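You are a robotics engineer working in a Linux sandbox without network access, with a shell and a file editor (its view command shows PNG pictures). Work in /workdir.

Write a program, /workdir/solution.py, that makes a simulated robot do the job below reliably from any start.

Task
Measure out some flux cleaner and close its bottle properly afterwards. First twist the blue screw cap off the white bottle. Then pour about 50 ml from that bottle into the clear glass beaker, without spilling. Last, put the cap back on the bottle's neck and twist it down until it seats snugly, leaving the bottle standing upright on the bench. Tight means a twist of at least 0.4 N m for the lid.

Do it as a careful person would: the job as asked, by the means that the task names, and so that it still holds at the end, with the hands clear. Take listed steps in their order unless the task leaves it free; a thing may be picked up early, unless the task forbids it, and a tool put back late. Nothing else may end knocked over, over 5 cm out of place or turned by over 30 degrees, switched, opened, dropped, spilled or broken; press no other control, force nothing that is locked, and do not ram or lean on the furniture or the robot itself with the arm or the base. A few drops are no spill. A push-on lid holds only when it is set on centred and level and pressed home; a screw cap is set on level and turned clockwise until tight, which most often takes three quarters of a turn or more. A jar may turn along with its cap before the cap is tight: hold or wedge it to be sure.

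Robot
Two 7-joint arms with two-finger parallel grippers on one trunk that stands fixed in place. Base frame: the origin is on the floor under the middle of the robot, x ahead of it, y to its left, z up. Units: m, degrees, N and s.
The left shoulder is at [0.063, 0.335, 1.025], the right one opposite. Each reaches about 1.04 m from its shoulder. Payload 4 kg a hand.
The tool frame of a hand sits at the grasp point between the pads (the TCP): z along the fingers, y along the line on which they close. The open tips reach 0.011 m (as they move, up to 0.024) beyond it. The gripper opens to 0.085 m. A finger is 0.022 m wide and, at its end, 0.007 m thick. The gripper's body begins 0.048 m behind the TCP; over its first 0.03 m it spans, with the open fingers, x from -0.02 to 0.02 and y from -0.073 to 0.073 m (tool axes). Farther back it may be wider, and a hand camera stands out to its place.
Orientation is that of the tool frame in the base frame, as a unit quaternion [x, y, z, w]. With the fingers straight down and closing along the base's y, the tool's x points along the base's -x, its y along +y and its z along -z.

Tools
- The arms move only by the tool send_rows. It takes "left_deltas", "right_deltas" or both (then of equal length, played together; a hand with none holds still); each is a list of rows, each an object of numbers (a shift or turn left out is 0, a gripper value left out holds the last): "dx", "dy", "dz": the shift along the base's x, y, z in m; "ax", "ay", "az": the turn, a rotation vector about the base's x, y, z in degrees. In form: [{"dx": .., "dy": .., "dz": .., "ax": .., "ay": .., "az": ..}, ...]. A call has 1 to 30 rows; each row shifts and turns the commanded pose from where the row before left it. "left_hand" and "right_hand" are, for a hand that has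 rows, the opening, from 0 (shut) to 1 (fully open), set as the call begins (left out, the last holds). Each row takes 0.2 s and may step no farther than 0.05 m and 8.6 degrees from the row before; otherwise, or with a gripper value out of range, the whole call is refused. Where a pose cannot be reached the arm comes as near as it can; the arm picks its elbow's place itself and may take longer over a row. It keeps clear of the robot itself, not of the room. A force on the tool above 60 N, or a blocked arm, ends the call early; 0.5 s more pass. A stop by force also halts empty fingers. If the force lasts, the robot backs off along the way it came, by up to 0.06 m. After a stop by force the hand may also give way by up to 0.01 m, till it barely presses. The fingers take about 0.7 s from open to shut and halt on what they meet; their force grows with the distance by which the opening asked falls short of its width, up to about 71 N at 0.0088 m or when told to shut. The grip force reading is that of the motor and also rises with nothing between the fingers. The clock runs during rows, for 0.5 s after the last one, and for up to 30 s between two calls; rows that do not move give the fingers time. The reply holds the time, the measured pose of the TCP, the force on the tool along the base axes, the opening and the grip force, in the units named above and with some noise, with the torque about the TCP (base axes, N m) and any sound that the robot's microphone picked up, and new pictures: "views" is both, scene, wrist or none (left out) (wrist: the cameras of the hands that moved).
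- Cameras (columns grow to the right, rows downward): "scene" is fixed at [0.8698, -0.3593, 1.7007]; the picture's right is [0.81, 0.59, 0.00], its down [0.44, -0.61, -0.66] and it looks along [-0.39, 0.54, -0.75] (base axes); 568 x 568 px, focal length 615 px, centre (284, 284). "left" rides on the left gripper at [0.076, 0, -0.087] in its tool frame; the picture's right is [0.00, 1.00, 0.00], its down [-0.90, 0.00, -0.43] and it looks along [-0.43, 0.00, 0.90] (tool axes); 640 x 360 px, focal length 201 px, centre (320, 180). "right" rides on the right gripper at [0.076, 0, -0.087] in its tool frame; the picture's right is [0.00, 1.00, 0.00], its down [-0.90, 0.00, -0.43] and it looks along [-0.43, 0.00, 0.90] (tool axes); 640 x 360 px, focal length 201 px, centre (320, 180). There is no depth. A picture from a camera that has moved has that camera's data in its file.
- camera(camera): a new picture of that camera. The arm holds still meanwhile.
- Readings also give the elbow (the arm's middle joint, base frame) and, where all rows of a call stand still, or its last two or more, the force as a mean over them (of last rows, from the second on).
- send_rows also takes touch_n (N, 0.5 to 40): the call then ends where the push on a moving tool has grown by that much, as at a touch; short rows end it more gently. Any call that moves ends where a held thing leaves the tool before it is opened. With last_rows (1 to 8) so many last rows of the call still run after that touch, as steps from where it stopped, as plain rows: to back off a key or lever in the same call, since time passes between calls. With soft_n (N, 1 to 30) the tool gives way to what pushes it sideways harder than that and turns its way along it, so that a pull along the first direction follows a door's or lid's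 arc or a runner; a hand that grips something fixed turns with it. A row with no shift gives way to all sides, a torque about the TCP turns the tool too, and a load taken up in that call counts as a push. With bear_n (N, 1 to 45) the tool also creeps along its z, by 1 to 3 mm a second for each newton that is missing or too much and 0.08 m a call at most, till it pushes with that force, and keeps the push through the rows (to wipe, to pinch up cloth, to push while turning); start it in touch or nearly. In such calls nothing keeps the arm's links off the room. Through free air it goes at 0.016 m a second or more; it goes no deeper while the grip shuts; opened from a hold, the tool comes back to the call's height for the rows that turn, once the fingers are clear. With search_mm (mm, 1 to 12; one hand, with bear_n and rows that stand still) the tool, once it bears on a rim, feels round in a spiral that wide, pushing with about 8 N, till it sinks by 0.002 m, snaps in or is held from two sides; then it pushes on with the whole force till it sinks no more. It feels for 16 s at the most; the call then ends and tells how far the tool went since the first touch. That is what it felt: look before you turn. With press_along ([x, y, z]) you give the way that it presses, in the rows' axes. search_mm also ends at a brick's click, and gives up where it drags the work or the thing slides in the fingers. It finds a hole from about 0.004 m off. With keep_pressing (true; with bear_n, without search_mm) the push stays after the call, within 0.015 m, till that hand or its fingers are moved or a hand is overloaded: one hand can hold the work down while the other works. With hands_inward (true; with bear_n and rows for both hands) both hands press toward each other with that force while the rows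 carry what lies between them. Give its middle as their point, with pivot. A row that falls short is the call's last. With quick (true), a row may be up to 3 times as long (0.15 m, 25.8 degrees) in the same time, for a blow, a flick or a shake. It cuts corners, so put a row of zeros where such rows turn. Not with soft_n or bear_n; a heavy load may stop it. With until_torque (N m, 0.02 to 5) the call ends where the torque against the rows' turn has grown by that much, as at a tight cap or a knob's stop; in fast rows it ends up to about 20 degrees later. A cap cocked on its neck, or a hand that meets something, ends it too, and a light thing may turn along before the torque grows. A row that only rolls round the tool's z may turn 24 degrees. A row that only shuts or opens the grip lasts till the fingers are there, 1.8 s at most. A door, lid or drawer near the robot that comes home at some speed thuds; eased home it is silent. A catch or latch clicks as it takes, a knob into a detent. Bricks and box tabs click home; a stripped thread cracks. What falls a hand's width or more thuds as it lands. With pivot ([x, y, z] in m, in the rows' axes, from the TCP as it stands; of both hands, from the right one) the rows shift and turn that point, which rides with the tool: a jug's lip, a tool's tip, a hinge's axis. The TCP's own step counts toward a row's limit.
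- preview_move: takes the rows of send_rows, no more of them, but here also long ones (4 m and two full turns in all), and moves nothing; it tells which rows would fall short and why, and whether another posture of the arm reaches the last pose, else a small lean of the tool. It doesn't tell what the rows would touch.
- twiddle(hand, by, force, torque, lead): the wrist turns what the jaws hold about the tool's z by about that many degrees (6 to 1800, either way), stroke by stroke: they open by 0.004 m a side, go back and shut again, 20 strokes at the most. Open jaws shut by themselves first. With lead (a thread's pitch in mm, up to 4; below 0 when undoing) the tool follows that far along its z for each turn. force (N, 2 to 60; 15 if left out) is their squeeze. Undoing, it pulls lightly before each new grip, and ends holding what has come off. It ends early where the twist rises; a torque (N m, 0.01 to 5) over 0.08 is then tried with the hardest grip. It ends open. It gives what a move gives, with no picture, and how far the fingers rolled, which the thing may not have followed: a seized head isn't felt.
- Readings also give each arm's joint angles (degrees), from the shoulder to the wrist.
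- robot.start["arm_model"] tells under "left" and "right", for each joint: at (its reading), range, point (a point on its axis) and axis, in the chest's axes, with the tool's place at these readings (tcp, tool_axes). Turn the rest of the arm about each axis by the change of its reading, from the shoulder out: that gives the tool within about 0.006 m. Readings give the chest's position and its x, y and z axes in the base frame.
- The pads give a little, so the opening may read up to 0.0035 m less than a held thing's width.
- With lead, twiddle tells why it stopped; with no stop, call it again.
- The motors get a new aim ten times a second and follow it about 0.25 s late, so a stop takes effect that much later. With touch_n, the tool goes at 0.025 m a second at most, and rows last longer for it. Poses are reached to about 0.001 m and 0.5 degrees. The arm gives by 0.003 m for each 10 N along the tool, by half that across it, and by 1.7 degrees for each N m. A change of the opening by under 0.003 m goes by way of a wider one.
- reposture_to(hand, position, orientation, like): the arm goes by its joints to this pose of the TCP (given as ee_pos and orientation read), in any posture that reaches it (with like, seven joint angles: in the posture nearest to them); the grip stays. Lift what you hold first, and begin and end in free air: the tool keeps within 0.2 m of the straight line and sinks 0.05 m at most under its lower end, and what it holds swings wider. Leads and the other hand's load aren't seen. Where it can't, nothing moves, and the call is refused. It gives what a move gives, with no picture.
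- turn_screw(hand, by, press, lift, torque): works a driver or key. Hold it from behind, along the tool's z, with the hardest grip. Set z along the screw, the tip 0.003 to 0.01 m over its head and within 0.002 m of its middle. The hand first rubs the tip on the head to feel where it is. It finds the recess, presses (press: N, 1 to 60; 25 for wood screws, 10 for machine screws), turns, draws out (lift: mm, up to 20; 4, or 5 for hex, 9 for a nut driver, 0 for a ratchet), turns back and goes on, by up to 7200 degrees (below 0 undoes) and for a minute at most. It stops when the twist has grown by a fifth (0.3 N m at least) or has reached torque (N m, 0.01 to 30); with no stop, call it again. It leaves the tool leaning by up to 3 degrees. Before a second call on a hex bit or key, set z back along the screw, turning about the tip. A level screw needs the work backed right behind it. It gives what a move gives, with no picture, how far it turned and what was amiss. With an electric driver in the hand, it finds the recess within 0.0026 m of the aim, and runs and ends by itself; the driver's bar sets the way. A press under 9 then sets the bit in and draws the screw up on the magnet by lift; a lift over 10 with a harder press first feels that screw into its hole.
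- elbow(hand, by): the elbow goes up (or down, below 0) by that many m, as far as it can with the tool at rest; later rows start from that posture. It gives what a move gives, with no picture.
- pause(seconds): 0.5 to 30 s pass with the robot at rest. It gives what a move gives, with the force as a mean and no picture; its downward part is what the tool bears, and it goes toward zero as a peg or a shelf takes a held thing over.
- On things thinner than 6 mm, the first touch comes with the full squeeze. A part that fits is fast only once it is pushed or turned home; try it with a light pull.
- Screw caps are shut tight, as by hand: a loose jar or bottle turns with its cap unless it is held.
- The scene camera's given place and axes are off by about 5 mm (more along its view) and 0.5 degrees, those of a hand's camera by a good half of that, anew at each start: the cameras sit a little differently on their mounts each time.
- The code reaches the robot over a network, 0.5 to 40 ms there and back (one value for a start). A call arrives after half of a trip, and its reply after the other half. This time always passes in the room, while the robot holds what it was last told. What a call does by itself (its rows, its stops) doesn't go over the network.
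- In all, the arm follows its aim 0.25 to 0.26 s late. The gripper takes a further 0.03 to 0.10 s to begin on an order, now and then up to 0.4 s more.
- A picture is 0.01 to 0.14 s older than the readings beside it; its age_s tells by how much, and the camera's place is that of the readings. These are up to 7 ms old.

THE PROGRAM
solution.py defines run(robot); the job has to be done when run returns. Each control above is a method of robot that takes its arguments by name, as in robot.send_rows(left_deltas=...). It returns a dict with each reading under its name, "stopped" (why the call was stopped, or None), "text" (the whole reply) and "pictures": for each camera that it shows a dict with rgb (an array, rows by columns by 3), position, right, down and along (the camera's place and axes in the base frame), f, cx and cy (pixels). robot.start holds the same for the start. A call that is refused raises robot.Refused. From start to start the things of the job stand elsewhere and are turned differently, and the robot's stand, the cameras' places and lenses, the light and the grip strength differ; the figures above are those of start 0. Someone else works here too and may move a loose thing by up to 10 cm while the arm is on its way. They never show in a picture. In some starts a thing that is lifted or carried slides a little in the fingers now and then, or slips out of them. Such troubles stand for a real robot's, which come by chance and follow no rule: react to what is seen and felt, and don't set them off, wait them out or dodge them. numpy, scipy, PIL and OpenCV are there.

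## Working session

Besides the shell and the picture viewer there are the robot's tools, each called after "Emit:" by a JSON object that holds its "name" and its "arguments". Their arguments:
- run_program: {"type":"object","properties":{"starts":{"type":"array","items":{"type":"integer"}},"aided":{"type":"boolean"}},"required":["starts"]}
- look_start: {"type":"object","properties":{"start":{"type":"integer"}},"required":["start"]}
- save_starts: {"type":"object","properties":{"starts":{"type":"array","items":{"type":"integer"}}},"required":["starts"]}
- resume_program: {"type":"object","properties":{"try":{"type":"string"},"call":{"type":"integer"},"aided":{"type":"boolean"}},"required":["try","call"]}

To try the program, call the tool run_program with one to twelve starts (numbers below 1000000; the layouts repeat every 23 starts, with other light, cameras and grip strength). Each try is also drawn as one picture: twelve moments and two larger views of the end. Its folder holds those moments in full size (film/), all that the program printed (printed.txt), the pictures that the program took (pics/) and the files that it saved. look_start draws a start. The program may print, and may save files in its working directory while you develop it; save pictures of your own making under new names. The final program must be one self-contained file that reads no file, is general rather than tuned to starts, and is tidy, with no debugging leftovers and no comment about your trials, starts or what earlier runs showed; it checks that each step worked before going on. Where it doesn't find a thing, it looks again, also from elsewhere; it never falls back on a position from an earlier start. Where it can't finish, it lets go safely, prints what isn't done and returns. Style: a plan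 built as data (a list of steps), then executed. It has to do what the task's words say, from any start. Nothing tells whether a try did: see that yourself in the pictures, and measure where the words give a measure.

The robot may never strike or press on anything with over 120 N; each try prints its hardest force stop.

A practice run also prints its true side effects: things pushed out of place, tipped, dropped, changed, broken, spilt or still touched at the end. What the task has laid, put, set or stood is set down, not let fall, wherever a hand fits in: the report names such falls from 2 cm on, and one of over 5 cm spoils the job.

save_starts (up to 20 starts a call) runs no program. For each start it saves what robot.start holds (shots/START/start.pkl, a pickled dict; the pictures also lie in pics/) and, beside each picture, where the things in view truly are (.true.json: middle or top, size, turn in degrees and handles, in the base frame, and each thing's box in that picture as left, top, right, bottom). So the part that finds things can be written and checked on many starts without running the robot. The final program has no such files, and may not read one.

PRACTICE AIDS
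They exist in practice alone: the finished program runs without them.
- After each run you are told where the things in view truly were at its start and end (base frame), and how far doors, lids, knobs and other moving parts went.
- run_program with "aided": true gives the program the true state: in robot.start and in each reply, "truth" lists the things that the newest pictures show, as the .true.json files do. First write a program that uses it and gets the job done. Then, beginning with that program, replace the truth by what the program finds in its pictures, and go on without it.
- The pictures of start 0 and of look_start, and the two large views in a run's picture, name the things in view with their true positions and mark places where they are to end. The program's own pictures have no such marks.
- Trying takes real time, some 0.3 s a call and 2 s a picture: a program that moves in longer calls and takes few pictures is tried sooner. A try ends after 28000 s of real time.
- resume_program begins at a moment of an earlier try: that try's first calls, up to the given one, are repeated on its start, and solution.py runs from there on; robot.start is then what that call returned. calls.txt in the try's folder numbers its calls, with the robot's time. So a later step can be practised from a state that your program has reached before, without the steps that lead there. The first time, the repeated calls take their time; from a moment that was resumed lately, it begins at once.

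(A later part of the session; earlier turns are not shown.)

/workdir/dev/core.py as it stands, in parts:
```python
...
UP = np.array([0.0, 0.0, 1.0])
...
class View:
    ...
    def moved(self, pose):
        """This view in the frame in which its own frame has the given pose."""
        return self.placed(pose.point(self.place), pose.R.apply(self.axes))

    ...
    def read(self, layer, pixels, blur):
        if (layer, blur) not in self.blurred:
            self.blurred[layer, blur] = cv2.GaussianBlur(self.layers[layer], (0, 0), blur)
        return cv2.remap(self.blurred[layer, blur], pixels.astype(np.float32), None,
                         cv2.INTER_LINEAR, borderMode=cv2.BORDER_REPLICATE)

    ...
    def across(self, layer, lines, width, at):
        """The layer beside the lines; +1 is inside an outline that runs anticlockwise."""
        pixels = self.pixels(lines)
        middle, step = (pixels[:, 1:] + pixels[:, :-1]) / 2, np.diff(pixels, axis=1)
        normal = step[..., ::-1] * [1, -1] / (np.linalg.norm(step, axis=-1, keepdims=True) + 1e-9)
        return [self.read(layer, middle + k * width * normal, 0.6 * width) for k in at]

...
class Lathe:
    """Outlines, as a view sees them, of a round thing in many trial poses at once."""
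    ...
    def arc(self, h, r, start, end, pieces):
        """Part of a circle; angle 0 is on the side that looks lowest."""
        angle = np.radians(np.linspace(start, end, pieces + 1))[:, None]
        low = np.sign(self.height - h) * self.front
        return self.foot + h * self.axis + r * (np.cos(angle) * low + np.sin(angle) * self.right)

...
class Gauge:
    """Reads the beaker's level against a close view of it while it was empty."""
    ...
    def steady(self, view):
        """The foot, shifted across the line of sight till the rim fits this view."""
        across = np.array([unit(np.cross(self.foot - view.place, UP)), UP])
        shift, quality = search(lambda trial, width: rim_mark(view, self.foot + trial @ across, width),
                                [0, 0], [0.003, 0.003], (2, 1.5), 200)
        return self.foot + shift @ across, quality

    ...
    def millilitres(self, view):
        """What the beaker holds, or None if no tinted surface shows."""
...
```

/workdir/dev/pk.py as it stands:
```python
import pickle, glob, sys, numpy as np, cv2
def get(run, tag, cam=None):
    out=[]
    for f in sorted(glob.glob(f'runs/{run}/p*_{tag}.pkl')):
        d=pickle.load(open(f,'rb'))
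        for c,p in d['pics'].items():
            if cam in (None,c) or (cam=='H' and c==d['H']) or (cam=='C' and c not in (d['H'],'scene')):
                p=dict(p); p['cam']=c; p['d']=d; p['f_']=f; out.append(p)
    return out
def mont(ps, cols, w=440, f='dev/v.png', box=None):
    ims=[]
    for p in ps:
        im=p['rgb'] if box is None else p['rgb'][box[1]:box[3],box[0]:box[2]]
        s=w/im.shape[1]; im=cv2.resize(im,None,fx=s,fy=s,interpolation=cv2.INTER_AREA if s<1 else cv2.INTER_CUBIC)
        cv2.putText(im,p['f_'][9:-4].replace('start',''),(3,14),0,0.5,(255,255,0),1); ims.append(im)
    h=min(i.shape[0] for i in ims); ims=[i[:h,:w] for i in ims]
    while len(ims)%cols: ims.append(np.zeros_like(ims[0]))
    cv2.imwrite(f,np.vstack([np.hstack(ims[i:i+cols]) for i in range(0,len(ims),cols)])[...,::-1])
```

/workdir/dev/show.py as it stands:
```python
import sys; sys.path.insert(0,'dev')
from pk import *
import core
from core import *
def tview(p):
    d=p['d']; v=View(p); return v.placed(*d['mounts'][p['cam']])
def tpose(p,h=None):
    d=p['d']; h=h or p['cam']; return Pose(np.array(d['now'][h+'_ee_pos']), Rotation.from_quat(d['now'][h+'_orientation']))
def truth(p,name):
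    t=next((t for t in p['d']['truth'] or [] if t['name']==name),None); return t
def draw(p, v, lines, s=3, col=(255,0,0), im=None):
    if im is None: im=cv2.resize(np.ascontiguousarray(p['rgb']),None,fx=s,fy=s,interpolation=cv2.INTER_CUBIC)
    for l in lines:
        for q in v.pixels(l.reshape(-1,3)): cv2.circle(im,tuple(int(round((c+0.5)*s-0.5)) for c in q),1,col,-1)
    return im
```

```bash
cd /workdir && cat > dev/gs.py <<'E'
import sys,os,re; sys.path.insert(0,'dev')
from show import *
def bview(p): return tview(p).moved(tpose(p))
def gauge_set(prefixes):
    out=[]
    for run in sorted(r for r in os.listdir('runs') if r[:3] in prefixes):
        ps=get(run,'*view_beaker')
        if len(ps)<2: continue
        log=open(f'runs/{run}/log.txt').read()
        tilts=[float(x) for x in re.findall(r'TILT ([\d.]+)',log)] or [float(x) for x in re.findall(r'millilitres \S+ tilt ([\d.]+)',log)]
        W=[float(x) for x in re.findall(r'WEIGHT.*\] ([\d.]+)',log)]
        if len(tilts)!=len(ps)-1: print('skip',run); continue
        for i,p in enumerate(ps[1:]):
            V=15.2*(max(tilts[:i+1])-80.71)
            if W: V=0.5*V+0.5*(2.44-W[i+1])/0.00775
            out.append(dict(run=run,v0=bview(ps[0]),v=bview(p),foot=p['d']['beaker'],V=V,good=bool(W),true=np.array(truth(p,'lab beaker')['centre']) if truth(p,'lab beaker') else None,f=p['f_']))
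    return out
E
cat > dev/t25.py <<'E'
from gs import *
D=gauge_set(['009','010','011','012','013','014'])
H=np.arange(0,0.04,0.0001)
def prof(v,foot,layer,a0,a1,w,r=0.0325):
    lines=Lathe(v,foot+H[:,None]*UP).arc(0,r,a0,a1,40); i,o=v.across(layer,lines,w,(1,-1)); return np.tanh((i-o)/0.05).mean(1)
def peak(y): return np.average(H,weights=np.maximum(y-0.75*y.max(),0))*1000
rows=[]
for d in D:
    g=Gauge(d['v0'],d['foot']); f=g.steady(d['v'])[0]+g.offset
    row=[d['V'],g.millilitres(d['v'])]
    for layer,sg in (('tint',1),('grey',-1)):
        for a0,a1 in ((-60,60),(120,240)):
            y=sg*(prof(d['v'],f,layer,a0,a1,1.5)-prof(d['v0'],d['foot'],layer,a0,a1,1.5)); row.append(peak(y)*3.484)
    row.append((f-d['foot'])@[0,0,1000]); rows.append(row)
    print(d['f'][5:21],int(d['good']),np.round(row,1), ((d['foot']-d['true'])[:2]*1000).round(1), round(d['foot'][2]*1000-900,1))
R=np.array(rows)
for k,n in enumerate(['old','tint near','tint far','grey near','grey far']):
    e=R[:,k+1]-R[:,0]; big=R[:,0]>40; print(n,'all',np.median(e).round(1),e.std().round(1),'big',np.median(e[big]).round(1),e[big].std().round(1))
E
cd /workdir && PYTHONPATH=dev python dev/t25.py
```

```text
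Traceback (most recent call last):
  File "/workdir/dev/t25.py", line 1, in <module>
    from gs import *
  File "/workdir/dev/gs.py", line 2, in <module>
    from show import *
  File "/workdir/dev/show.py", line 2, in <module>
    from pk import *
  File "/workdir/dev/pk.py", line 1, in <module>
    import pickle, glob, sys, numpy as np, cv2
ModuleNotFoundError: No module named 'cv2'
```

```bash
cd /workdir && ls dev runs | head -100 && wc -l dev/core.py && sed -n 1,420p dev/core.py
```

```text
dev:
cal.pkl
core.py
core0.py
core1.py
crop.py
ds.py
ed.py
eng.py
gs.py
held.pkl
hook.py
kin.py
lib0.py
m0.png
m1.png
m2.png
m3.png
mk.sh
mont.py
pk.py
show.py
survey.py
t1.py
t10.py
t11.py
t12.py
t13.py
t14.py
t2.py
t20.py
t21.py
t22.py
t23.py
t24.py
t25.py
t3.py
t4.py
t5.py
t6.py
t7.py
t8.py
t9.py
v.png
vis.py

runs:
003_start0
004_start0
005_start0
006_start0
007_start0
008_start1
008_start10
008_start11
008_start16
008_start2
008_start3
008_start4
008_start5
008_start6
008_start7
008_start8
008_start9
009_start6
010_start2
010_start4
010_start6
011_start1
011_start2
011_start4
011_start6
012_start1
012_start2
012_start3
012_start4
012_start6
013_start4
013_start6
014_start0
014_start10
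014_start5
014_start7
014_start8
014_start9
1094 dev/core.py
"""Uncap the flux cleaner, pour 50 ml into the beaker, and screw the cap back on.

One hand, the holder, grips the bottle from the side throughout. The other, the
capper, twists the cap off, keeps it during the pour and screws it on again.
Things are found by fitting their outlines to the pictures. The liquid is poured
in doses, and its level in the beaker is read after each.
"""
import copy
from typing import NamedTuple

import cv2
import numpy as np
from scipy.ndimage import maximum_filter
from scipy.spatial.transform import Rotation

# The job.
TARGET_ML, SHORT_ML, OVER_ML = 50.0, 2.5, 7.0
TIGHT_NM = 0.7

# The things; heights count from a thing's foot.
BENCH = 0.9
BODY_R, BODY_H, NECK_R, RING_H, MOUTH_H = 0.034, 0.115, 0.0141, 0.15, 0.168
CAP_R, CAP_LOW, CAP_MID, CAP_TOP = 0.0168, 0.155, 0.163, 0.1706
BEAKER_R, BEAKER_H = 0.0348, 0.094
LIQUID_R, LIQUID_FLOOR = 0.0333, 0.0035
SPRAY_R, SPRAY_H = 0.065, 0.23

# The liquid: a bottle of this weight begins to pour at this tilt.
FULL_N, FULL_TILT, ML_PER_DEGREE, N_PER_ML = 2.47, 80.7, 15.5, 0.00775

# How the bottle is held and carried.
GRIP_H, GRIP_PITCH = 0.088, 12.0
LOW, HIGH = 0.05, 0.115
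VIEW_TILT, VIEW_BACK, WORK_TILT = 60.0, 0.08, 22.0

# How the cap is held: its middle and lean in the capper when it has just come off.
CAP_OPENING = 0.62
FRESH_CAP = np.array([0.0, 0.0, 0.015, 0.0])
PROBES_MM = [(x, 0) for x in (0, -1, 1, 0, -2, 2, -3, 3, -4, 4)] + [(x, y) for x in (0, -1.5, 1.5) for y in (-1.2, 1.2)]

# The robot. HAND covers a hand with balls (x, y, z, radius) in its tool frame.
UP = np.array([0.0, 0.0, 1.0])
SIDE = {'left': 1, 'right': -1}
OTHER = {'left': 'right', 'right': 'left'}
SHOULDER = {hand: np.array([0.06, 0.335 * side, 1.025]) for hand, side in SIDE.items()}
UPPER_ARM, FOREARM, WRIST = 0.4208, 0.3143, 0.3095
HAND = np.array(
    [(0, side * y, z, r) for side in (-1, 1) for y, z, r in (
        (0.048, 0, 0.014), (0.056, -0.03, 0.017), (0.055, -0.06, 0.02), (0.04, -0.085, 0.026))]
    + [(0, 0, -0.085, 0.036), (0, 0, -0.125, 0.042), (-0.028, 0, -0.115, 0.03),
       (0.085, 0, -0.105, 0.025), (0.055, 0.025, -0.165, 0.025), (0.055, -0.025, -0.165, 0.025)]
    + [(0, 0, z, 0.048) for z in (-0.17, -0.215, -0.26, -0.31)])


class Trouble(Exception):
    """A step did not work."""


class Slipped(Trouble):
    """The bottle is no longer held well enough to go on."""


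# ---------------------------------------------------------------- geometry

class Pose(NamedTuple):
    p: np.ndarray
    R: Rotation

    def point(self, local):
        return self.p + self.R.apply(local)

    def shifted(self, by):
        return Pose(self.p + by, self.R)

    def inverse(self):
        return Pose(-self.R.inv().apply(self.p), self.R.inv())


def unit(v):
    return v / np.linalg.norm(v, axis=-1, keepdims=True)


def flat(yaw):
    return np.array([np.cos(np.radians(yaw)), np.sin(np.radians(yaw)), 0.0])


def heading(v):
    return np.degrees(np.arctan2(v[1], v[0]))


def turn(axis, degrees):
    return Rotation.from_rotvec(np.asarray(axis) * np.radians(degrees))


def facing(y, z):
    """The tool's orientation with the fingers along z, closing as nearly along y as can be."""
    y = unit(y - z * (y @ z))
    return Rotation.from_matrix(np.c_[np.cross(y, z), y, z])


def distance(a, b):
    return np.linalg.norm(a - b)


# ---------------------------------------------------------------- seeing

class View:
    """A picture, its camera, and the layers in which outlines are sought."""

    def __init__(self, picture):
        self.place = np.array(picture['position'])
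        self.axes = np.array([picture['right'], picture['down'], picture['along']])
        self.f = picture['f']
        self.centre = np.array([picture['cx'], picture['cy']]) - 0.5
        rgb = np.asarray(picture['rgb'], np.float32)
        light = rgb.mean(2)
        white = np.maximum(np.median(rgb[light >= np.median(light)], axis=0), 1)
        red, green, blue = np.moveaxis(rgb / white, 2, 0)
        grey = light / white.mean()
        self.layers = {'grey': grey, 'blue': blue - red, 'ring': 0.6 * (blue - red - grey),
                       'tint': np.log((blue + 0.05) / ((red + green) / 2 + 0.05))}
        self.blurred = {}

    def placed(self, place, axes):
        view = copy.copy(self)
        view.place, view.axes = place, axes
        return view

    def moved(self, pose):
        """This view in the frame in which its own frame has the given pose."""
        return self.placed(pose.point(self.place), pose.R.apply(self.axes))

    def pixels(self, points):
        local = (points - self.place) @ self.axes.T
        return self.centre + self.f * local[..., :2] / np.maximum(local[..., 2:], 1e-3)

    def shows(self, points):
        return (abs(self.pixels(points) - self.centre) < self.centre).all(-1)

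    def read(self, layer, pixels, blur):
        if (layer, blur) not in self.blurred:
            self.blurred[layer, blur] = cv2.GaussianBlur(self.layers[layer], (0, 0), blur)
        return cv2.remap(self.blurred[layer, blur], pixels.astype(np.float32), None,
                         cv2.INTER_LINEAR, borderMode=cv2.BORDER_REPLICATE)

    def fill(self, layer, lines, low, high):
        """How far, from 0 to 1, the layer lies between low and high along the lines."""
        value = self.read(layer, self.pixels(lines), 0.8)
        return np.clip((value - low) / (high - low), 0, 1) * self.shows(lines)

    def across(self, layer, lines, width, at):
        """The layer beside the lines; +1 is inside an outline that runs anticlockwise."""
        pixels = self.pixels(lines)
        middle, step = (pixels[:, 1:] + pixels[:, :-1]) / 2, np.diff(pixels, axis=1)
        normal = step[..., ::-1] * [1, -1] / (np.linalg.norm(step, axis=-1, keepdims=True) + 1e-9)
        return [self.read(layer, middle + k * width * normal, 0.6 * width) for k in at]

    def edge(self, layer, lines, width):
        inner, outer = self.across(layer, lines, width, (1, -1))
        return (inner - outer) / np.sqrt(abs(inner - outer) + 0.08)

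    def groove(self, lines, width):
        """How clearly a dark line runs along the lines, from -1 to 1."""
        inner, middle, outer = self.across('grey', lines, width, (1, 0, -1))
        depth = (inner + outer) / 2 - abs(inner - outer) / 4 - middle
        return np.tanh(depth / (0.035 * (inner + outer) + 0.01))


class Lathe:
    """Outlines, as a view sees them, of a round thing in many trial poses at once."""

    def __init__(self, view, feet, axes=UP):
        self.foot, self.axis = feet[:, None], np.broadcast_to(axes, feet.shape)[:, None]
        towards = view.place - self.foot
        self.height = (towards * self.axis).sum(-1, keepdims=True)
        level = towards - self.height * self.axis
        self.range = np.linalg.norm(level, axis=-1, keepdims=True) + 1e-9
        self.front = level / self.range
        self.right = np.cross(self.axis, self.front)

    def arc(self, h, r, start, end, pieces):
        """Part of a circle; angle 0 is on the side that looks lowest."""
        angle = np.radians(np.linspace(start, end, pieces + 1))[:, None]
        low = np.sign(self.height - h) * self.front
        return self.foot + h * self.axis + r * (np.cos(angle) * low + np.sin(angle) * self.right)

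    def flanks(self, h0, r0, h1, r1, pieces):
        """The right and the left outline of a cone."""
        h, r = np.linspace(h0, h1, pieces + 1)[:, None], np.linspace(r0, r1, pieces + 1)[:, None]
        cos = np.clip((r + (r1 - r0) / (h1 - h0) * (self.height - h)) / self.range, -1, 1)
        middle = self.foot + h * self.axis + r * cos * self.front
        aside = r * np.sqrt(1 - cos * cos) * self.right
        return middle + aside, (middle - aside)[:, ::-1]


def search(mark, guess, spread, widths, draws=1500):
    """The values within guess +- spread with the best mark, going from blurred to sharp."""
    rng = np.random.default_rng(0)
    guess, spread = np.asarray(guess, float), np.asarray(spread, float)
    pool = np.vstack([guess, guess + spread * rng.uniform(-1, 1, (draws, len(spread)))])
    for width in widths:
        marks = mark(pool, width)
        for _ in range(8):
            best = np.argsort(-marks)[:30]
            pool, marks = pool[best], marks[best]
            a, b, c = pool[rng.integers(30, size=(3, 200))]
            stir = 0.008 * width * spread * rng.normal(size=a.shape) * rng.random((200, 1))
            young = np.clip(a + 0.8 * (b - c) + stir, guess - spread, guess + spread)
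            pool, marks = np.vstack([pool, young]), np.r_[marks, mark(young, width)]
    return pool[marks.argmax()], marks.max()


def mean_of(marks):
    return np.hstack(marks).mean(1)


def fit_mount(views):
    """How far a hand's camera sits from its given place, told by the open finger pads."""
    y = 0.0425
    pad = [np.linspace([-0.011, y, -0.024], [-0.011, y, 0.0072], 15),
           np.linspace([-0.008, y, 0.0102], [0.007, y, 0.0102], 9),
           np.linspace([0.0088, y + 0.001, 0.0091], [0.0088, y + 0.005, 0.0091], 6)]
    lines = [line[::-1] for line in pad] + [line * [1, -1, 1] for line in pad]

    def mark(shifts, width):
        return -mean_of([view.edge('grey', line - shifts[:, None], width)
                         for view in views for line in lines])
    return search(mark, [0, 0, 0], [0.012] * 3, (3, 1.5, 1), 600)


def body_marks(view, lathe, width, near):
    """The blue ring under the neck, the shoulder, and the body's outline from near or far."""
    if near:
        body = lathe.arc(0.116, 0.0338, 55, 100, 6), lathe.arc(0.116, 0.0338, -100, -55, 6)
    else:
        body = lathe.flanks(0.098, BODY_R, BODY_H, BODY_R, 6)
    sides = lathe.flanks(0.122, 0.0309, 0.143, 0.017, 8) + body
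    return ([view.edge('ring', lathe.arc(RING_H, 0.0167, -80, 80, 20), width)]
            + [view.edge('grey', side, width) for side in sides])


def neck_marks(view, lathe, width):
    return [-view.edge('ring', lathe.arc(0.1518, NECK_R, -80, 80, 20), width),
            -view.edge('grey', lathe.arc(0.1674, 0.0126, 0, 360, 24), width)]


def cap_marks(view, lathe, width):
    """The cap seen from the side."""
    lines = (lathe.arc(CAP_TOP, 0.0165, 100, 260, 16), lathe.arc(CAP_LOW, 0.0165, -70, 70, 14),
             *lathe.flanks(0.1565, CAP_R, 0.169, CAP_R, 8))
    return [view.edge('blue', line, width) for line in lines]


def cap_top_marks(view, lathe, width):
    """The cap seen from above: its outline, its blue face and the bright bevel round that."""
    inner, middle, outer = view.across('grey', lathe.arc(0.17, 0.0161, -65, 65, 20), width, (1, 0, -1))
    faces = (lathe.arc(CAP_TOP, 0.012, 0, 360, 12), lathe.arc(0.16, CAP_R, -50, 50, 8),
             lathe.arc(0.167, CAP_R, -50, 50, 8))
    return ([view.edge('blue', lathe.arc(CAP_TOP, 0.0161, 85, 275, 20), width),
             view.edge('blue', lathe.arc(CAP_LOW, 0.0163, -70, 70, 14), width),
             0.25 * np.tanh((2 * middle - inner - outer) / 0.08)]
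            + [0.5 * view.fill('blue', face, 0, 0.15) for face in faces])


def fit_standing(view, foot, spread, capped):
    """The foot of the bottle that stands on the bench, and the mark of that fit."""
    def mark(feet, width):
        lathe = Lathe(view, feet)
        top = cap_marks if capped else neck_marks
        return mean_of(body_marks(view, lathe, width, False) + top(view, lathe, width))
    return search(mark, foot, [spread, spread, 0.001], (4, 2, 1), 3000)


def leaning(lean, roll):
    """The bottle's axis in the holder's tool frame."""
    lean, roll = np.radians(lean), np.radians(roll)
    return unit(np.stack([np.cos(lean), roll, np.sin(lean)], -1))


def fit_held(view, capped, play=0.0):
    """The held bottle's mouth, lean, roll and the cap's height over its seat; and the mark."""
    def mark(trial, width):
        axes = leaning(trial[:, 3], trial[:, 4])
        feet = trial[:, :3] - RING_H * axes
        top = cap_marks if capped else neck_marks
        return mean_of(body_marks(view, Lathe(view, feet, axes), width, True)
                       + top(view, Lathe(view, feet + trial[:, 5:] * axes, axes), width))
    rough, _ = search(mark, [0.046, 0, -0.014, -GRIP_PITCH, 0, 0.45 * play],
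                      [0.024, 0.003, 0.028, 18, 1.5, 0.55 * play], (6, 3, 1.5), 4000)
    best, quality = search(mark, rough, [0.0008, 0.0005, 0.0015, 10, 1, 0.1 * play], (1.5, 1), 2500)
    return best[:3] + (MOUTH_H - RING_H) * leaning(*best[3:5]), *best[3:], quality


def cap_axis(lean):
    """The cap's axis in the capper's tool frame."""
    lean = np.radians(lean)
    return np.stack([np.sin(lean), 0 * lean, -np.cos(lean)], -1)


def fit_cap(view, last):
    """The middle and lean of the cap in the capper's fingers, and the mark of that fit."""
    def mark(trial, width):
        axes = cap_axis(trial[:, 3])
        return mean_of(cap_top_marks(view, Lathe(view, trial[:, :3] - CAP_MID * axes, axes), width))
    fits = (search(mark, last, [0.005, 0.001, 0.005, 4], (2, 1), 2500),
            search(mark, FRESH_CAP, [0.014, 0.001, 0.014, 14], (3, 1.5, 1), 6000))
    return max(fits, key=lambda fit: fit[1])


def has_slid(change, slack):
    """Whether a change in the cap's fit is more than the fit's error, which is large in depth."""
    across, depth = change[:3] @ [0.8, 0, 0.6], change[:3] @ [-0.6, 0, 0.8]
    return (np.abs([across, depth, change[3]]) > slack * np.array([0.0006, 0.0025, 2.5])).any()


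def bottle_sign(view, feet):
    """How much each place looks like a blue cap on a white body."""
    lathe = Lathe(view, feet)
    cap = view.fill('blue', lathe.arc(0.165, 0.009, 0, 360, 6), 0, 0.25).mean(1)
    around = view.fill('blue', lathe.arc(0.165, 0.032, 60, 300, 8), 0, 0.25).mean(1)
    body = np.hstack([lathe.arc(h, r, -50, 50, 3)
                      for h, r in ((0.13, 0.026), (BODY_H, BODY_R), (0.1, BODY_R), (0.03, BODY_R))])
    white = view.fill('grey', body, 0.6, 0.9) * (1 - view.fill('blue', body, 0, 0.25))
    return cap * white.mean(1) ** 2 * (1 - 0.6 * around)


def rim_mark(view, feet, width):
    return np.maximum(view.groove(Lathe(view, feet).arc(BEAKER_H, BEAKER_R, 0, 360, 28), width), -0.3).mean(1)


def beaker_sign(view, feet, width=2.0):
    """How much each place looks like the beaker's dark rim over the dark ring in its floor."""
    ring = Lathe(view, feet).arc(0, 0.0245, 0, 360, 16)
    floor = np.maximum(view.groove(ring, 1.3 * width), -0.3).mean(1)
    rim = rim_mark(view, feet, width)
    return 0.4 * rim + 0.2 * floor + 0.4 * np.minimum(rim, floor + 0.15)


def spray_sign(view, feet):
    """How much each place looks like the tall blue spray bottle."""
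    return view.fill('blue', feet[:, None] + np.linspace(0.095, 0.16, 8)[:, None] * UP, 0, 0.25).mean(1)


def bare_sign(view, feet):
    """How plain and empty the bench looks round each place."""
    lathe = Lathe(view, feet)
    rings = np.hstack([lathe.arc(0, r, 0, 360, 18) for r in (0.012, 0.03, 0.048, 0.066)])
    grey = view.read('grey', view.pixels(rings), 0.8)
    return np.exp(-np.ptp(grey, axis=1) / (0.25 * grey.mean(1) + 0.01)) * view.shows(rings).all(1)


def scan(views, sign, shun=()):
    """The place on the bench where the views together show the sign best, and their sum there."""
    x, y = np.arange(0.45, 1.3, 0.003), np.arange(-0.5, 0.55, 0.003)
    grid = np.stack(np.broadcast_arrays(x[:, None], y, BENCH), -1)
    charts = [np.concatenate([sign(view, rows.reshape(-1, 3)) for rows in np.array_split(grid, 12)])
              .reshape(grid.shape[:2]).clip(0) for view in views]
    total = sum(maximum_filter(chart, 9) for chart in charts)
    for place in shun:
        total[np.linalg.norm(grid - place, axis=-1) < 0.04] = 0
    best = np.unravel_index((total + 0.2 * sum(charts) * (total > 0)).argmax(), total.shape)
    return grid[best], total[best]


class Gauge:
    """Reads the beaker's level against a close view of it while it was empty."""
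    HEIGHTS = np.arange(LIQUID_FLOOR, 0.045, 0.0001)

    def __init__(self, view, foot):
        self.foot = foot
        steady, self.clear = self.steady(view)
        self.offset = foot - steady
        self.empty = self.profile(view, foot)

    def steady(self, view):
        """The foot, shifted across the line of sight till the rim fits this view."""
        across = np.array([unit(np.cross(self.foot - view.place, UP)), UP])
        shift, quality = search(lambda trial, width: rim_mark(view, self.foot + trial @ across, width),
                                [0, 0], [0.003, 0.003], (2, 1.5), 200)
        return self.foot + shift @ across, quality

    def profile(self, view, foot):
        lines = Lathe(view, foot + self.HEIGHTS[:, None] * UP).arc(0, LIQUID_R, 0, 360, 90)
        inner, outer = view.across('tint', lines, 2, (1, -1))
        return np.tanh((inner - outer) / 0.05).mean(1)

    def in_place(self, view):
        return self.steady(view)[1] > 0.6 * self.clear

    def millilitres(self, view):
        """What the beaker holds, or None if no tinted surface shows."""
        rise = self.profile(view, self.steady(view)[0] + self.offset) - self.empty
        if rise.max() < 0.2:
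            return None
        level = np.average(self.HEIGHTS, weights=np.maximum(rise - 0.75 * rise.max(), 0))
        return np.pi * LIQUID_R ** 2 * (level - LIQUID_FLOOR) * 1e6


# ---------------------------------------------------------------- planning

class Hold:
    """How the bottle lies in the holder's tool frame, and the hand's poses that follow from it."""

    def __init__(self, mouth=None, lean=-GRIP_PITCH):
        self.lean, self.axis = lean, leaning(lean, 0.0)
        self.mouth = self.axis * (MOUTH_H - GRIP_H) - 0.002 * UP if mouth is None else mouth

    def is_firm(self):
        """Whether the pads lie well on the straight part of the body."""
        below_mouth = self.mouth @ self.axis
        outwards = (self.mouth - below_mouth * self.axis)[2]
        return (MOUTH_H - below_mouth < BODY_H - 0.007 and outwards < 0.009
                and abs(self.lean + GRIP_PITCH) < 13)

    def pose(self, mouth, yaw, tilt=0.0):
        fingers = turn(flat(yaw - 90), self.lean).apply(flat(yaw))
        R = turn(flat(yaw), tilt) * facing(flat(yaw - 90), fingers)
        return Pose(mouth - R.apply(self.mouth), R)

    def upright(self, foot, yaw, up=0.0):
```

```bash
cd /workdir && sed -n 420,800p dev/core.py
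```

```text
    def upright(self, foot, yaw, up=0.0):
        return self.pose(np.r_[foot[:2], BENCH + MOUTH_H + up], yaw)

    def approach(self, foot, yaw):
        """The way to a standing bottle: high behind it, level behind it, and round it."""
        at = self.upright(foot, yaw)
        return [at.shifted(-0.11 * flat(yaw) + 0.145 * UP), at.shifted(-0.08 * flat(yaw) + 0.017 * UP), at]

    def pouring(self, beaker, yaw, side, tilt, back=0.0, up=0.0):
        """The lip over the beaker, as low as the rim and the things on the bench allow."""
        forward, cos, sin = flat(yaw - 90 * side), np.cos(np.radians(tilt)), np.sin(np.radians(tilt))
        height = (BODY_R - NECK_R) * sin + max(BEAKER_H + 0.005 + 0.045 * cos, LOW + MOUTH_H * cos)
        lip = np.r_[beaker[:2], BENCH + height + up] - 0.005 * forward - back * flat(yaw)
        return self.pose(lip - NECK_R * (forward * cos - UP * sin), yaw, side * tilt)

    def balls(self, pose):
        middles = self.mouth - np.outer([0.012, 0.055, 0.085, 0.115, 0.145], self.axis)
        return np.vstack([hand_balls(pose), np.c_[pose.point(middles), [0.018, 0.036, 0.036, 0.036, 0.04]]])

    def capping(self, pose, above):
        """The capper's pose on the bottle's axis, closing the same way as the holder."""
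        axis = pose.R.apply(self.axis)
        return Pose(pose.point(self.mouth) + above * axis, facing(pose.R.apply([0, -1, 0]), -axis))


def hand_balls(pose):
    return np.c_[pose.point(HAND[:, :3]), HAND[:, 3]]


def strain(hand, pose):
    """The cost of a pose for an arm with its elbow up: 0 is easy, infinite is out of reach."""
    fingers = pose.R.apply(UP)
    wrist = pose.p - WRIST * fingers - SHOULDER[hand]
    reach, out = np.linalg.norm(wrist), unit(wrist)
    if not 0.27 < reach < 0.722:
        return np.inf
    along = (UPPER_ARM ** 2 - FOREARM ** 2 + reach ** 2) / (2 * reach)
    elbow = along * out + np.sqrt(UPPER_ARM ** 2 - along ** 2) * unit(UP - out * out[2])
    bend = np.degrees(np.arccos(np.clip(unit(wrist - elbow) @ fingers, -1, 1)))
    if bend > 110:
        return np.inf
    return (max(0, reach - 0.66, 0.33 - reach) / 0.05) ** 2 + (max(0, bend - 85) / 25) ** 2


def crowding(balls, things):
    """The cost of the balls' nearness to things that stand about as (foot, radius, height)."""
    balls, gap = np.vstack(balls), np.inf
    for foot, radius, height in things:
        aside = np.linalg.norm(balls[:, :2] - foot[:2], axis=1) - radius
        above = balls[:, 2] - BENCH - height
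        apart = np.where((aside > 0) & (above > 0), np.hypot(aside, above), np.maximum(aside, above))
        gap = min(gap, (apart - balls[:, 3]).min())
    return np.inf if gap < 0.006 else (max(0, 0.05 - gap) / 0.015) ** 2


def cheapest(options):
    return min(options, key=lambda option: option[0])


def plan_grasp(hand, hold, foot, things):
    """The cost and the yaw of the best way to the standing bottle."""
    def option(off):
        yaw = heading(foot - SHOULDER[hand]) + off
        high, near, at = hold.approach(foot, yaw)
        poses = [high, near, at, at.shifted(HIGH * UP), near.shifted((at.p - near.p) / 2),
                 near.shifted((high.p - near.p) / 3)]
        return (max(strain(hand, pose) for pose in poses) + (off / 40) ** 2
                + crowding([hand_balls(pose) for pose in poses], things)), yaw
    return cheapest(option(off) for off in range(-75, 76, 5))


def plan_pour(hand, hold, beaker, things):
    """The cost, the yaw and the side of the best way to pour."""
    def option(off, side):
        yaw = heading(beaker - SHOULDER[hand]) + off
        poses = [hold.pouring(beaker, yaw, side, tilt, VIEW_BACK, HIGH - LOW) for tilt in (0, 30, VIEW_TILT)]
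        poses += [hold.pouring(beaker, yaw, side, *how) for how in ((VIEW_TILT, VIEW_BACK), (72,), (88,))]
        return (max(strain(hand, pose) for pose in poses) + (off / 40) ** 2 + 0.5 * (side != SIDE[hand])
                + crowding([hold.balls(pose) for pose in poses], things)), (yaw, side)
    return cheapest(option(off, side) for off in range(-60, 61, 10) for side in (1, -1))


def plan_work(hand, hold, things):
    """The cost, the mouth's place and the yaw at which the capper best reaches the cap."""
    side, tilt = SIDE[hand], np.radians(WORK_TILT)

    def option(x, y, off):
        mouth = np.array([x, side * y, BENCH + 0.07 + MOUTH_H * np.cos(tilt) + BODY_R * np.sin(tilt)])
        yaw = heading(mouth - SHOULDER[hand]) + side * off
        pose = hold.pose(mouth, yaw, side * WORK_TILT)
        return (strain(hand, pose) + strain(OTHER[hand], hold.capping(pose, 0.06)) + (off / 40) ** 2
                + ((0.7 - x) / 0.04) ** 2 + crowding([hold.balls(pose)], things)), (mouth, yaw)
    return cheapest(option(x, y, off) for x in (0.58, 0.62, 0.66, 0.68, 0.7)
                    for y in np.arange(-0.3, 0.11, 0.05) for off in (-30, -15, 0, 15))


def lookout(hand, x, y, z, inward):
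    """A pose over the front of the bench from which the hand's camera sees all of it."""
    side = SIDE[hand]
    R = turn(UP, -side * inward) * turn([0, 1, 0], -44) * Rotation.from_quat([0, 1, 0, 0])
    return Pose(np.array([x, side * y, z]), R)


# ---------------------------------------------------------------- moving

class Arms:
    """The robot's controls, with each move checked."""

    def __init__(self, robot):
        self.robot, self.now, self.mounts = robot, robot.start, {}

    def call(self, control, **arguments):
        self.now = getattr(self.robot, control)(**arguments)
        return self.now

    def pose(self, hand):
        return Pose(np.array(self.now[hand + '_ee_pos']), Rotation.from_quat(self.now[hand + '_orientation']))

    def gap(self, hand):
        return self.now[hand + '_finger_gap']

    def wrist(self, hand):
        return self.now[hand + '_joint angles'][6]

    def weigh(self, hand, seconds):
        return -self.call('pause', seconds=seconds)[hand + '_mean force'][2]

    def scene(self):
        return View(self.robot.camera(camera='scene')['pictures']['scene'])

    def look(self, hand):
        """A new view from the hand's camera, in that hand's tool frame."""
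        self.call('pause', seconds=0.5)
        view = View(self.robot.camera(camera=hand)['pictures'][hand])
        return view.placed(*self.mounts[hand]) if hand in self.mounts else view.moved(self.pose(hand).inverse())

    def look_out(self, hand):
        """A new view from the hand's camera, in the base frame."""
        return self.look(hand).moved(self.pose(hand))

    def grip(self, hand, opening):
        self.call('send_rows', **{hand + '_deltas': [{}] * 4, hand + '_hand': opening})

    def play(self, hand, poses, step, angle, **options):
        """Send the hand through the poses; gives the reason if it was stopped."""
        rows, last = [], self.pose(hand)
        for pose in poses:
            shift, spin = pose.p - last.p, np.degrees((pose.R * last.R.inv()).as_rotvec())
            count = int(max(np.linalg.norm(shift) / step, np.linalg.norm(spin) / angle)) + 1
            row = dict(zip(('dx', 'dy', 'dz', 'ax', 'ay', 'az'), (np.r_[shift, spin] / count).tolist()))
            rows, last = rows + [row] * count, pose
        for first in range(0, len(rows), 30):
            stop = self.call('send_rows', **{hand + '_deltas': rows[first:first + 30]}, **options)['stopped']
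            if stop and 'left the tool' in stop:
                raise Slipped(stop)
            if stop:
                return stop
        return None

    def move(self, hand, poses, step=0.02, angle=4.0):
        """Go through the poses, and make up for any give that the arm had at the outset."""
        wanted = poses[-1]
        for way, near in ((poses, 0.002), ([wanted], 0.008)):
            stop = self.play(hand, way, step, angle)
            if stop:
                raise Trouble(stop)
            reached = self.pose(hand)
            if distance(reached.p, wanted.p) < near and (reached.R * wanted.R.inv()).magnitude() < 8 * near:
                return
        raise Trouble(f'the {hand} hand fell short of its pose')

    def feel(self, hand, pose, force, step=0.003):
        """Go slowly towards the pose; tells whether the hand touched something on the way."""
        return self.play(hand, [pose], step, 2.0, touch_n=force) is not None

    def reposture(self, hand, pose, like):
        stop = self.call('reposture_to', hand=hand, position=pose.p.tolist(),
                         orientation=pose.R.as_quat().tolist(), like=like)['stopped']
        if stop:
            raise Trouble(stop)

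    def roll_to(self, hand, wrist):
        """Roll the hand about its fingers till its last joint reads so."""
        pose = self.pose(hand)
        angles = np.linspace(0, SIDE[hand] * (wrist - self.wrist(hand)), 5)[1:]
        self.move(hand, [Pose(pose.p, pose.R * turn(UP, angle)) for angle in angles], angle=8.0)


# ---------------------------------------------------------------- the job

class Job:
    def __init__(self, robot):
        self.arms = Arms(robot)
        self.holder = self.capper = None
        self.bottle = self.beaker = self.spray = None    # their feet on the bench
        self.yaw = None                                  # of the holder, where the bottle stood
        self.hold = self.neck = Hold()                   # the bottle in the holder
        self.cap = self.fresh_look = None                # the cap in the capper
        self.free_wrist = None                           # the capper's last joint before twisting
        self.sideways = set()                            # hands turned to grip from the side
        self.gauge = None
        self.poured, self.dose_tilt = 0.0, None
        self.holding = self.has_cap = self.opened = False
        self.capped = True

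    # Finding things.

    def things(self, with_beaker=True):
        tall = [] if self.spray is None else [(self.spray, SPRAY_R, SPRAY_H)]
        return tall + [(self.beaker, BEAKER_R + 0.008, BEAKER_H + 0.002)] * with_beaker

    def all_views(self):
        return [self.arms.scene()] + [self.arms.look_out(hand) for hand in SIDE]

    def calibrate(self, hand):
        start = self.arms.robot.start
        pose = Pose(np.array(start[hand + '_ee_pos']), Rotation.from_quat(start[hand + '_orientation']))
        view = self.arms.look(hand)
        first = View(start['pictures'][hand]).moved(pose.inverse()).placed(view.place, view.axes)
        shift, quality = fit_mount([first, view])
        self.arms.mounts[hand] = view.place + shift * (quality > 0.2), view.axes

    def spot_bottle(self, views):
        foot, strength = scan(views, bottle_sign)
        if strength > 0.55:
            self.bottle = foot
        return strength > 0.55

    def spot_beaker(self, views, shun=()):
        foot, strength = scan(views, beaker_sign, shun)
        if strength > 0.4:
            self.beaker = foot
        return strength > 0.4

    def survey(self):
        arms, views = self.arms, [View(self.arms.robot.start['pictures']['scene'])]
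        for where in ((0.54, 0.15, 1.22, 10), (0.56, 0.25, 1.26, 0), (0.46, 0.13, 1.34, 0)):
            for hand in SIDE:
                arms.move(hand, [lookout(hand, *where)], 0.04, 8.0)
                if hand not in arms.mounts:
                    self.calibrate(hand)
            views = (views or [arms.scene()]) + [arms.look_out(hand) for hand in SIDE]
            if self.spot_bottle(views) and self.spot_beaker(views):
                foot, strength = scan(views, spray_sign, [self.bottle])
                self.spray = foot if strength > 1.6 else None
                return
            views = []
        raise Trouble('the bottle or the beaker is not to be seen')

    def see_standing(self, spread):
        """Find the bottle near where it is thought to stand; gives how far off it was."""
        foot, quality = fit_standing(self.arms.look_out(self.holder), self.bottle, spread, self.capped)
        if quality < 0.25:
            return np.inf
        off, self.bottle = distance(foot[:2], self.bottle[:2]), np.r_[foot[:2], BENCH]
        return off

    def see_held(self, view=None, play=0.0):
        """Find how the bottle lies in the fingers now; gives the cap's height over its seat."""
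        for _ in range(2):
            mouth, lean, _, lift, quality = fit_held(view or self.arms.look(self.holder), self.capped, play)
            if quality > 0.22:
                break
            view = None
        if quality <= 0.22 or not 0.0625 < self.arms.gap(self.holder) < 0.072:
            raise Slipped('the bottle has slipped in the fingers')
        self.hold, self.neck = Hold(mouth * [1, 0, 1], lean), Hold(mouth, lean)
        return lift

    def see_cap(self):
        """Find how the cap lies in the capper's fingers, by its change since it came off."""
        seen, quality = fit_cap(self.arms.look(self.capper), self.cap)
        if quality < 0.22 or self.arms.gap(self.capper) < 0.028:
            raise Slipped('the cap has slipped in the fingers')
        if self.fresh_look is None:
            self.fresh_look = FRESH_CAP if has_slid(seen - FRESH_CAP, 3) else seen
        change = seen - self.fresh_look
        self.cap = FRESH_CAP + change * has_slid(change, 1)

    # Taking the bottle and putting it down.

    def choose_hands(self):
        def cost(hand):
            return (plan_grasp(hand, Hold(), self.bottle, self.things())[0]
                    + plan_pour(hand, Hold(), self.beaker, self.things(False))[0]
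                    + plan_work(hand, Hold(), self.things())[0]
                    - 3 * (hand == self.holder))
        if self.holder is None or not self.opened:
            self.holder = min(SIDE, key=cost)
        self.capper = OTHER[self.holder]

    def park(self, hand):
        pose = lookout(hand, 0.47, 0.38, 1.27, -20)
        if hand in self.sideways:
            self.arms.reposture(hand, pose, self.arms.robot.start[hand + '_joint angles'])
            self.sideways.remove(hand)
        elif distance(self.arms.pose(hand).p, pose.p) > 0.01:
            if self.holding and distance(self.arms.pose(hand).p, self.over_mouth(0).p) < 0.045:
                if not self.has_cap:
                    self.arms.grip(hand, CAP_OPENING)
                self.lift_capper()
            self.arms.move(hand, [pose], 0.025, 6.0)

    def reach_for_bottle(self):
        """Bring the open fingers round the bottle; False if it is not where it was seen."""
        arms, hand = self.arms, self.holder
        cost, self.yaw = plan_grasp(hand, Hold(), self.bottle, self.things())
        if cost == np.inf:
            raise Trouble('there is no free way to the bottle')
        high = Hold().approach(self.bottle, self.yaw)[0]
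        if hand in self.sideways:
            arms.move(hand, [high])
        else:
            arms.reposture(hand, high, [-SIDE[hand] * self.yaw - 15, 30, -20, 115, 0, -40, 15])
            self.sideways.add(hand)
        if self.see_standing(0.04) > 0.03:
            return False
        arms.move(hand, [Hold().approach(self.bottle, self.yaw)[1]])
        if self.see_standing(0.02) < 0.015:
            arms.move(hand, Hold().approach(self.bottle, self.yaw)[1:], 0.012)
            if self.see_standing(0.012) < 0.006:
                arms.move(hand, Hold().approach(self.bottle, self.yaw)[2:], 0.005)
                return True
        self.back_away()
        return False

    def back_away(self):
        near = self.arms.pose(self.holder).shifted(-0.08 * flat(self.yaw) + 0.017 * UP)
        high = Hold().approach(self.bottle, self.yaw)[0]
        self.arms.move(self.holder, [near, Pose(np.r_[near.p[:2], high.p[2]], high.R)], 0.015)

    def take_bottle(self):
        arms = self.arms
        for _ in range(6):
            self.choose_hands()
            if not self.has_cap:
                self.park(self.capper)
            if not self.reach_for_bottle():
                views = self.all_views()
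                self.spot_beaker(views)
                if self.capped:
                    self.spot_bottle(views)
                continue
            arms.grip(self.holder, 0.0)
            self.holding = True
            try:
                if arms.play(self.holder, [arms.pose(self.holder).shifted(0.04 * UP)], 0.008, 2.0):
                    raise Slipped('the bottle did not lift freely')
                self.check_hold()
                return
            except Slipped:
                self.let_bottle_go()
        raise Trouble('the bottle could not be gripped')

    def check_hold(self, view=None):
        self.see_held(view)
        if not self.hold.is_firm():
            raise Slipped('the bottle has slid too far in the fingers')

    def let_bottle_go(self):
        """Lower the bottle till the bench bears it, open the fingers and back away."""
        arms, hand = self.arms, self.holder
        for _ in range(4):
            pose = arms.pose(hand)
            if arms.gap(hand) < 0.01 or arms.weigh(hand, 2) < 1.0 and pose.p[2] < BENCH + MOUTH_H:
                break
            arms.feel(hand, Pose(np.r_[pose.p[:2], BENCH + GRIP_H - 0.02], pose.R), 3.0)
        else:
            raise Trouble('the bottle did not meet the bench')
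        arms.grip(hand, 1.0)
        self.holding = False
        self.back_away()

    def carry(self, foot, yaw):
        """Right the bottle, and carry it above the things on the bench to over the given place."""
        arms, hold = self.arms, self.hold
        pose = arms.pose(self.holder)
        axis, mouth = pose.R.apply(hold.axis), pose.point(hold.mouth)
        now = heading(pose.R.apply(np.cross([0, 1, 0], hold.axis)) * -1)
        lowest = mouth[2] - MOUTH_H * axis[2] - BODY_R * np.hypot(*axis[:2])
        raised = pose.shifted(max(0, BENCH + HIGH - lowest) * UP)
```

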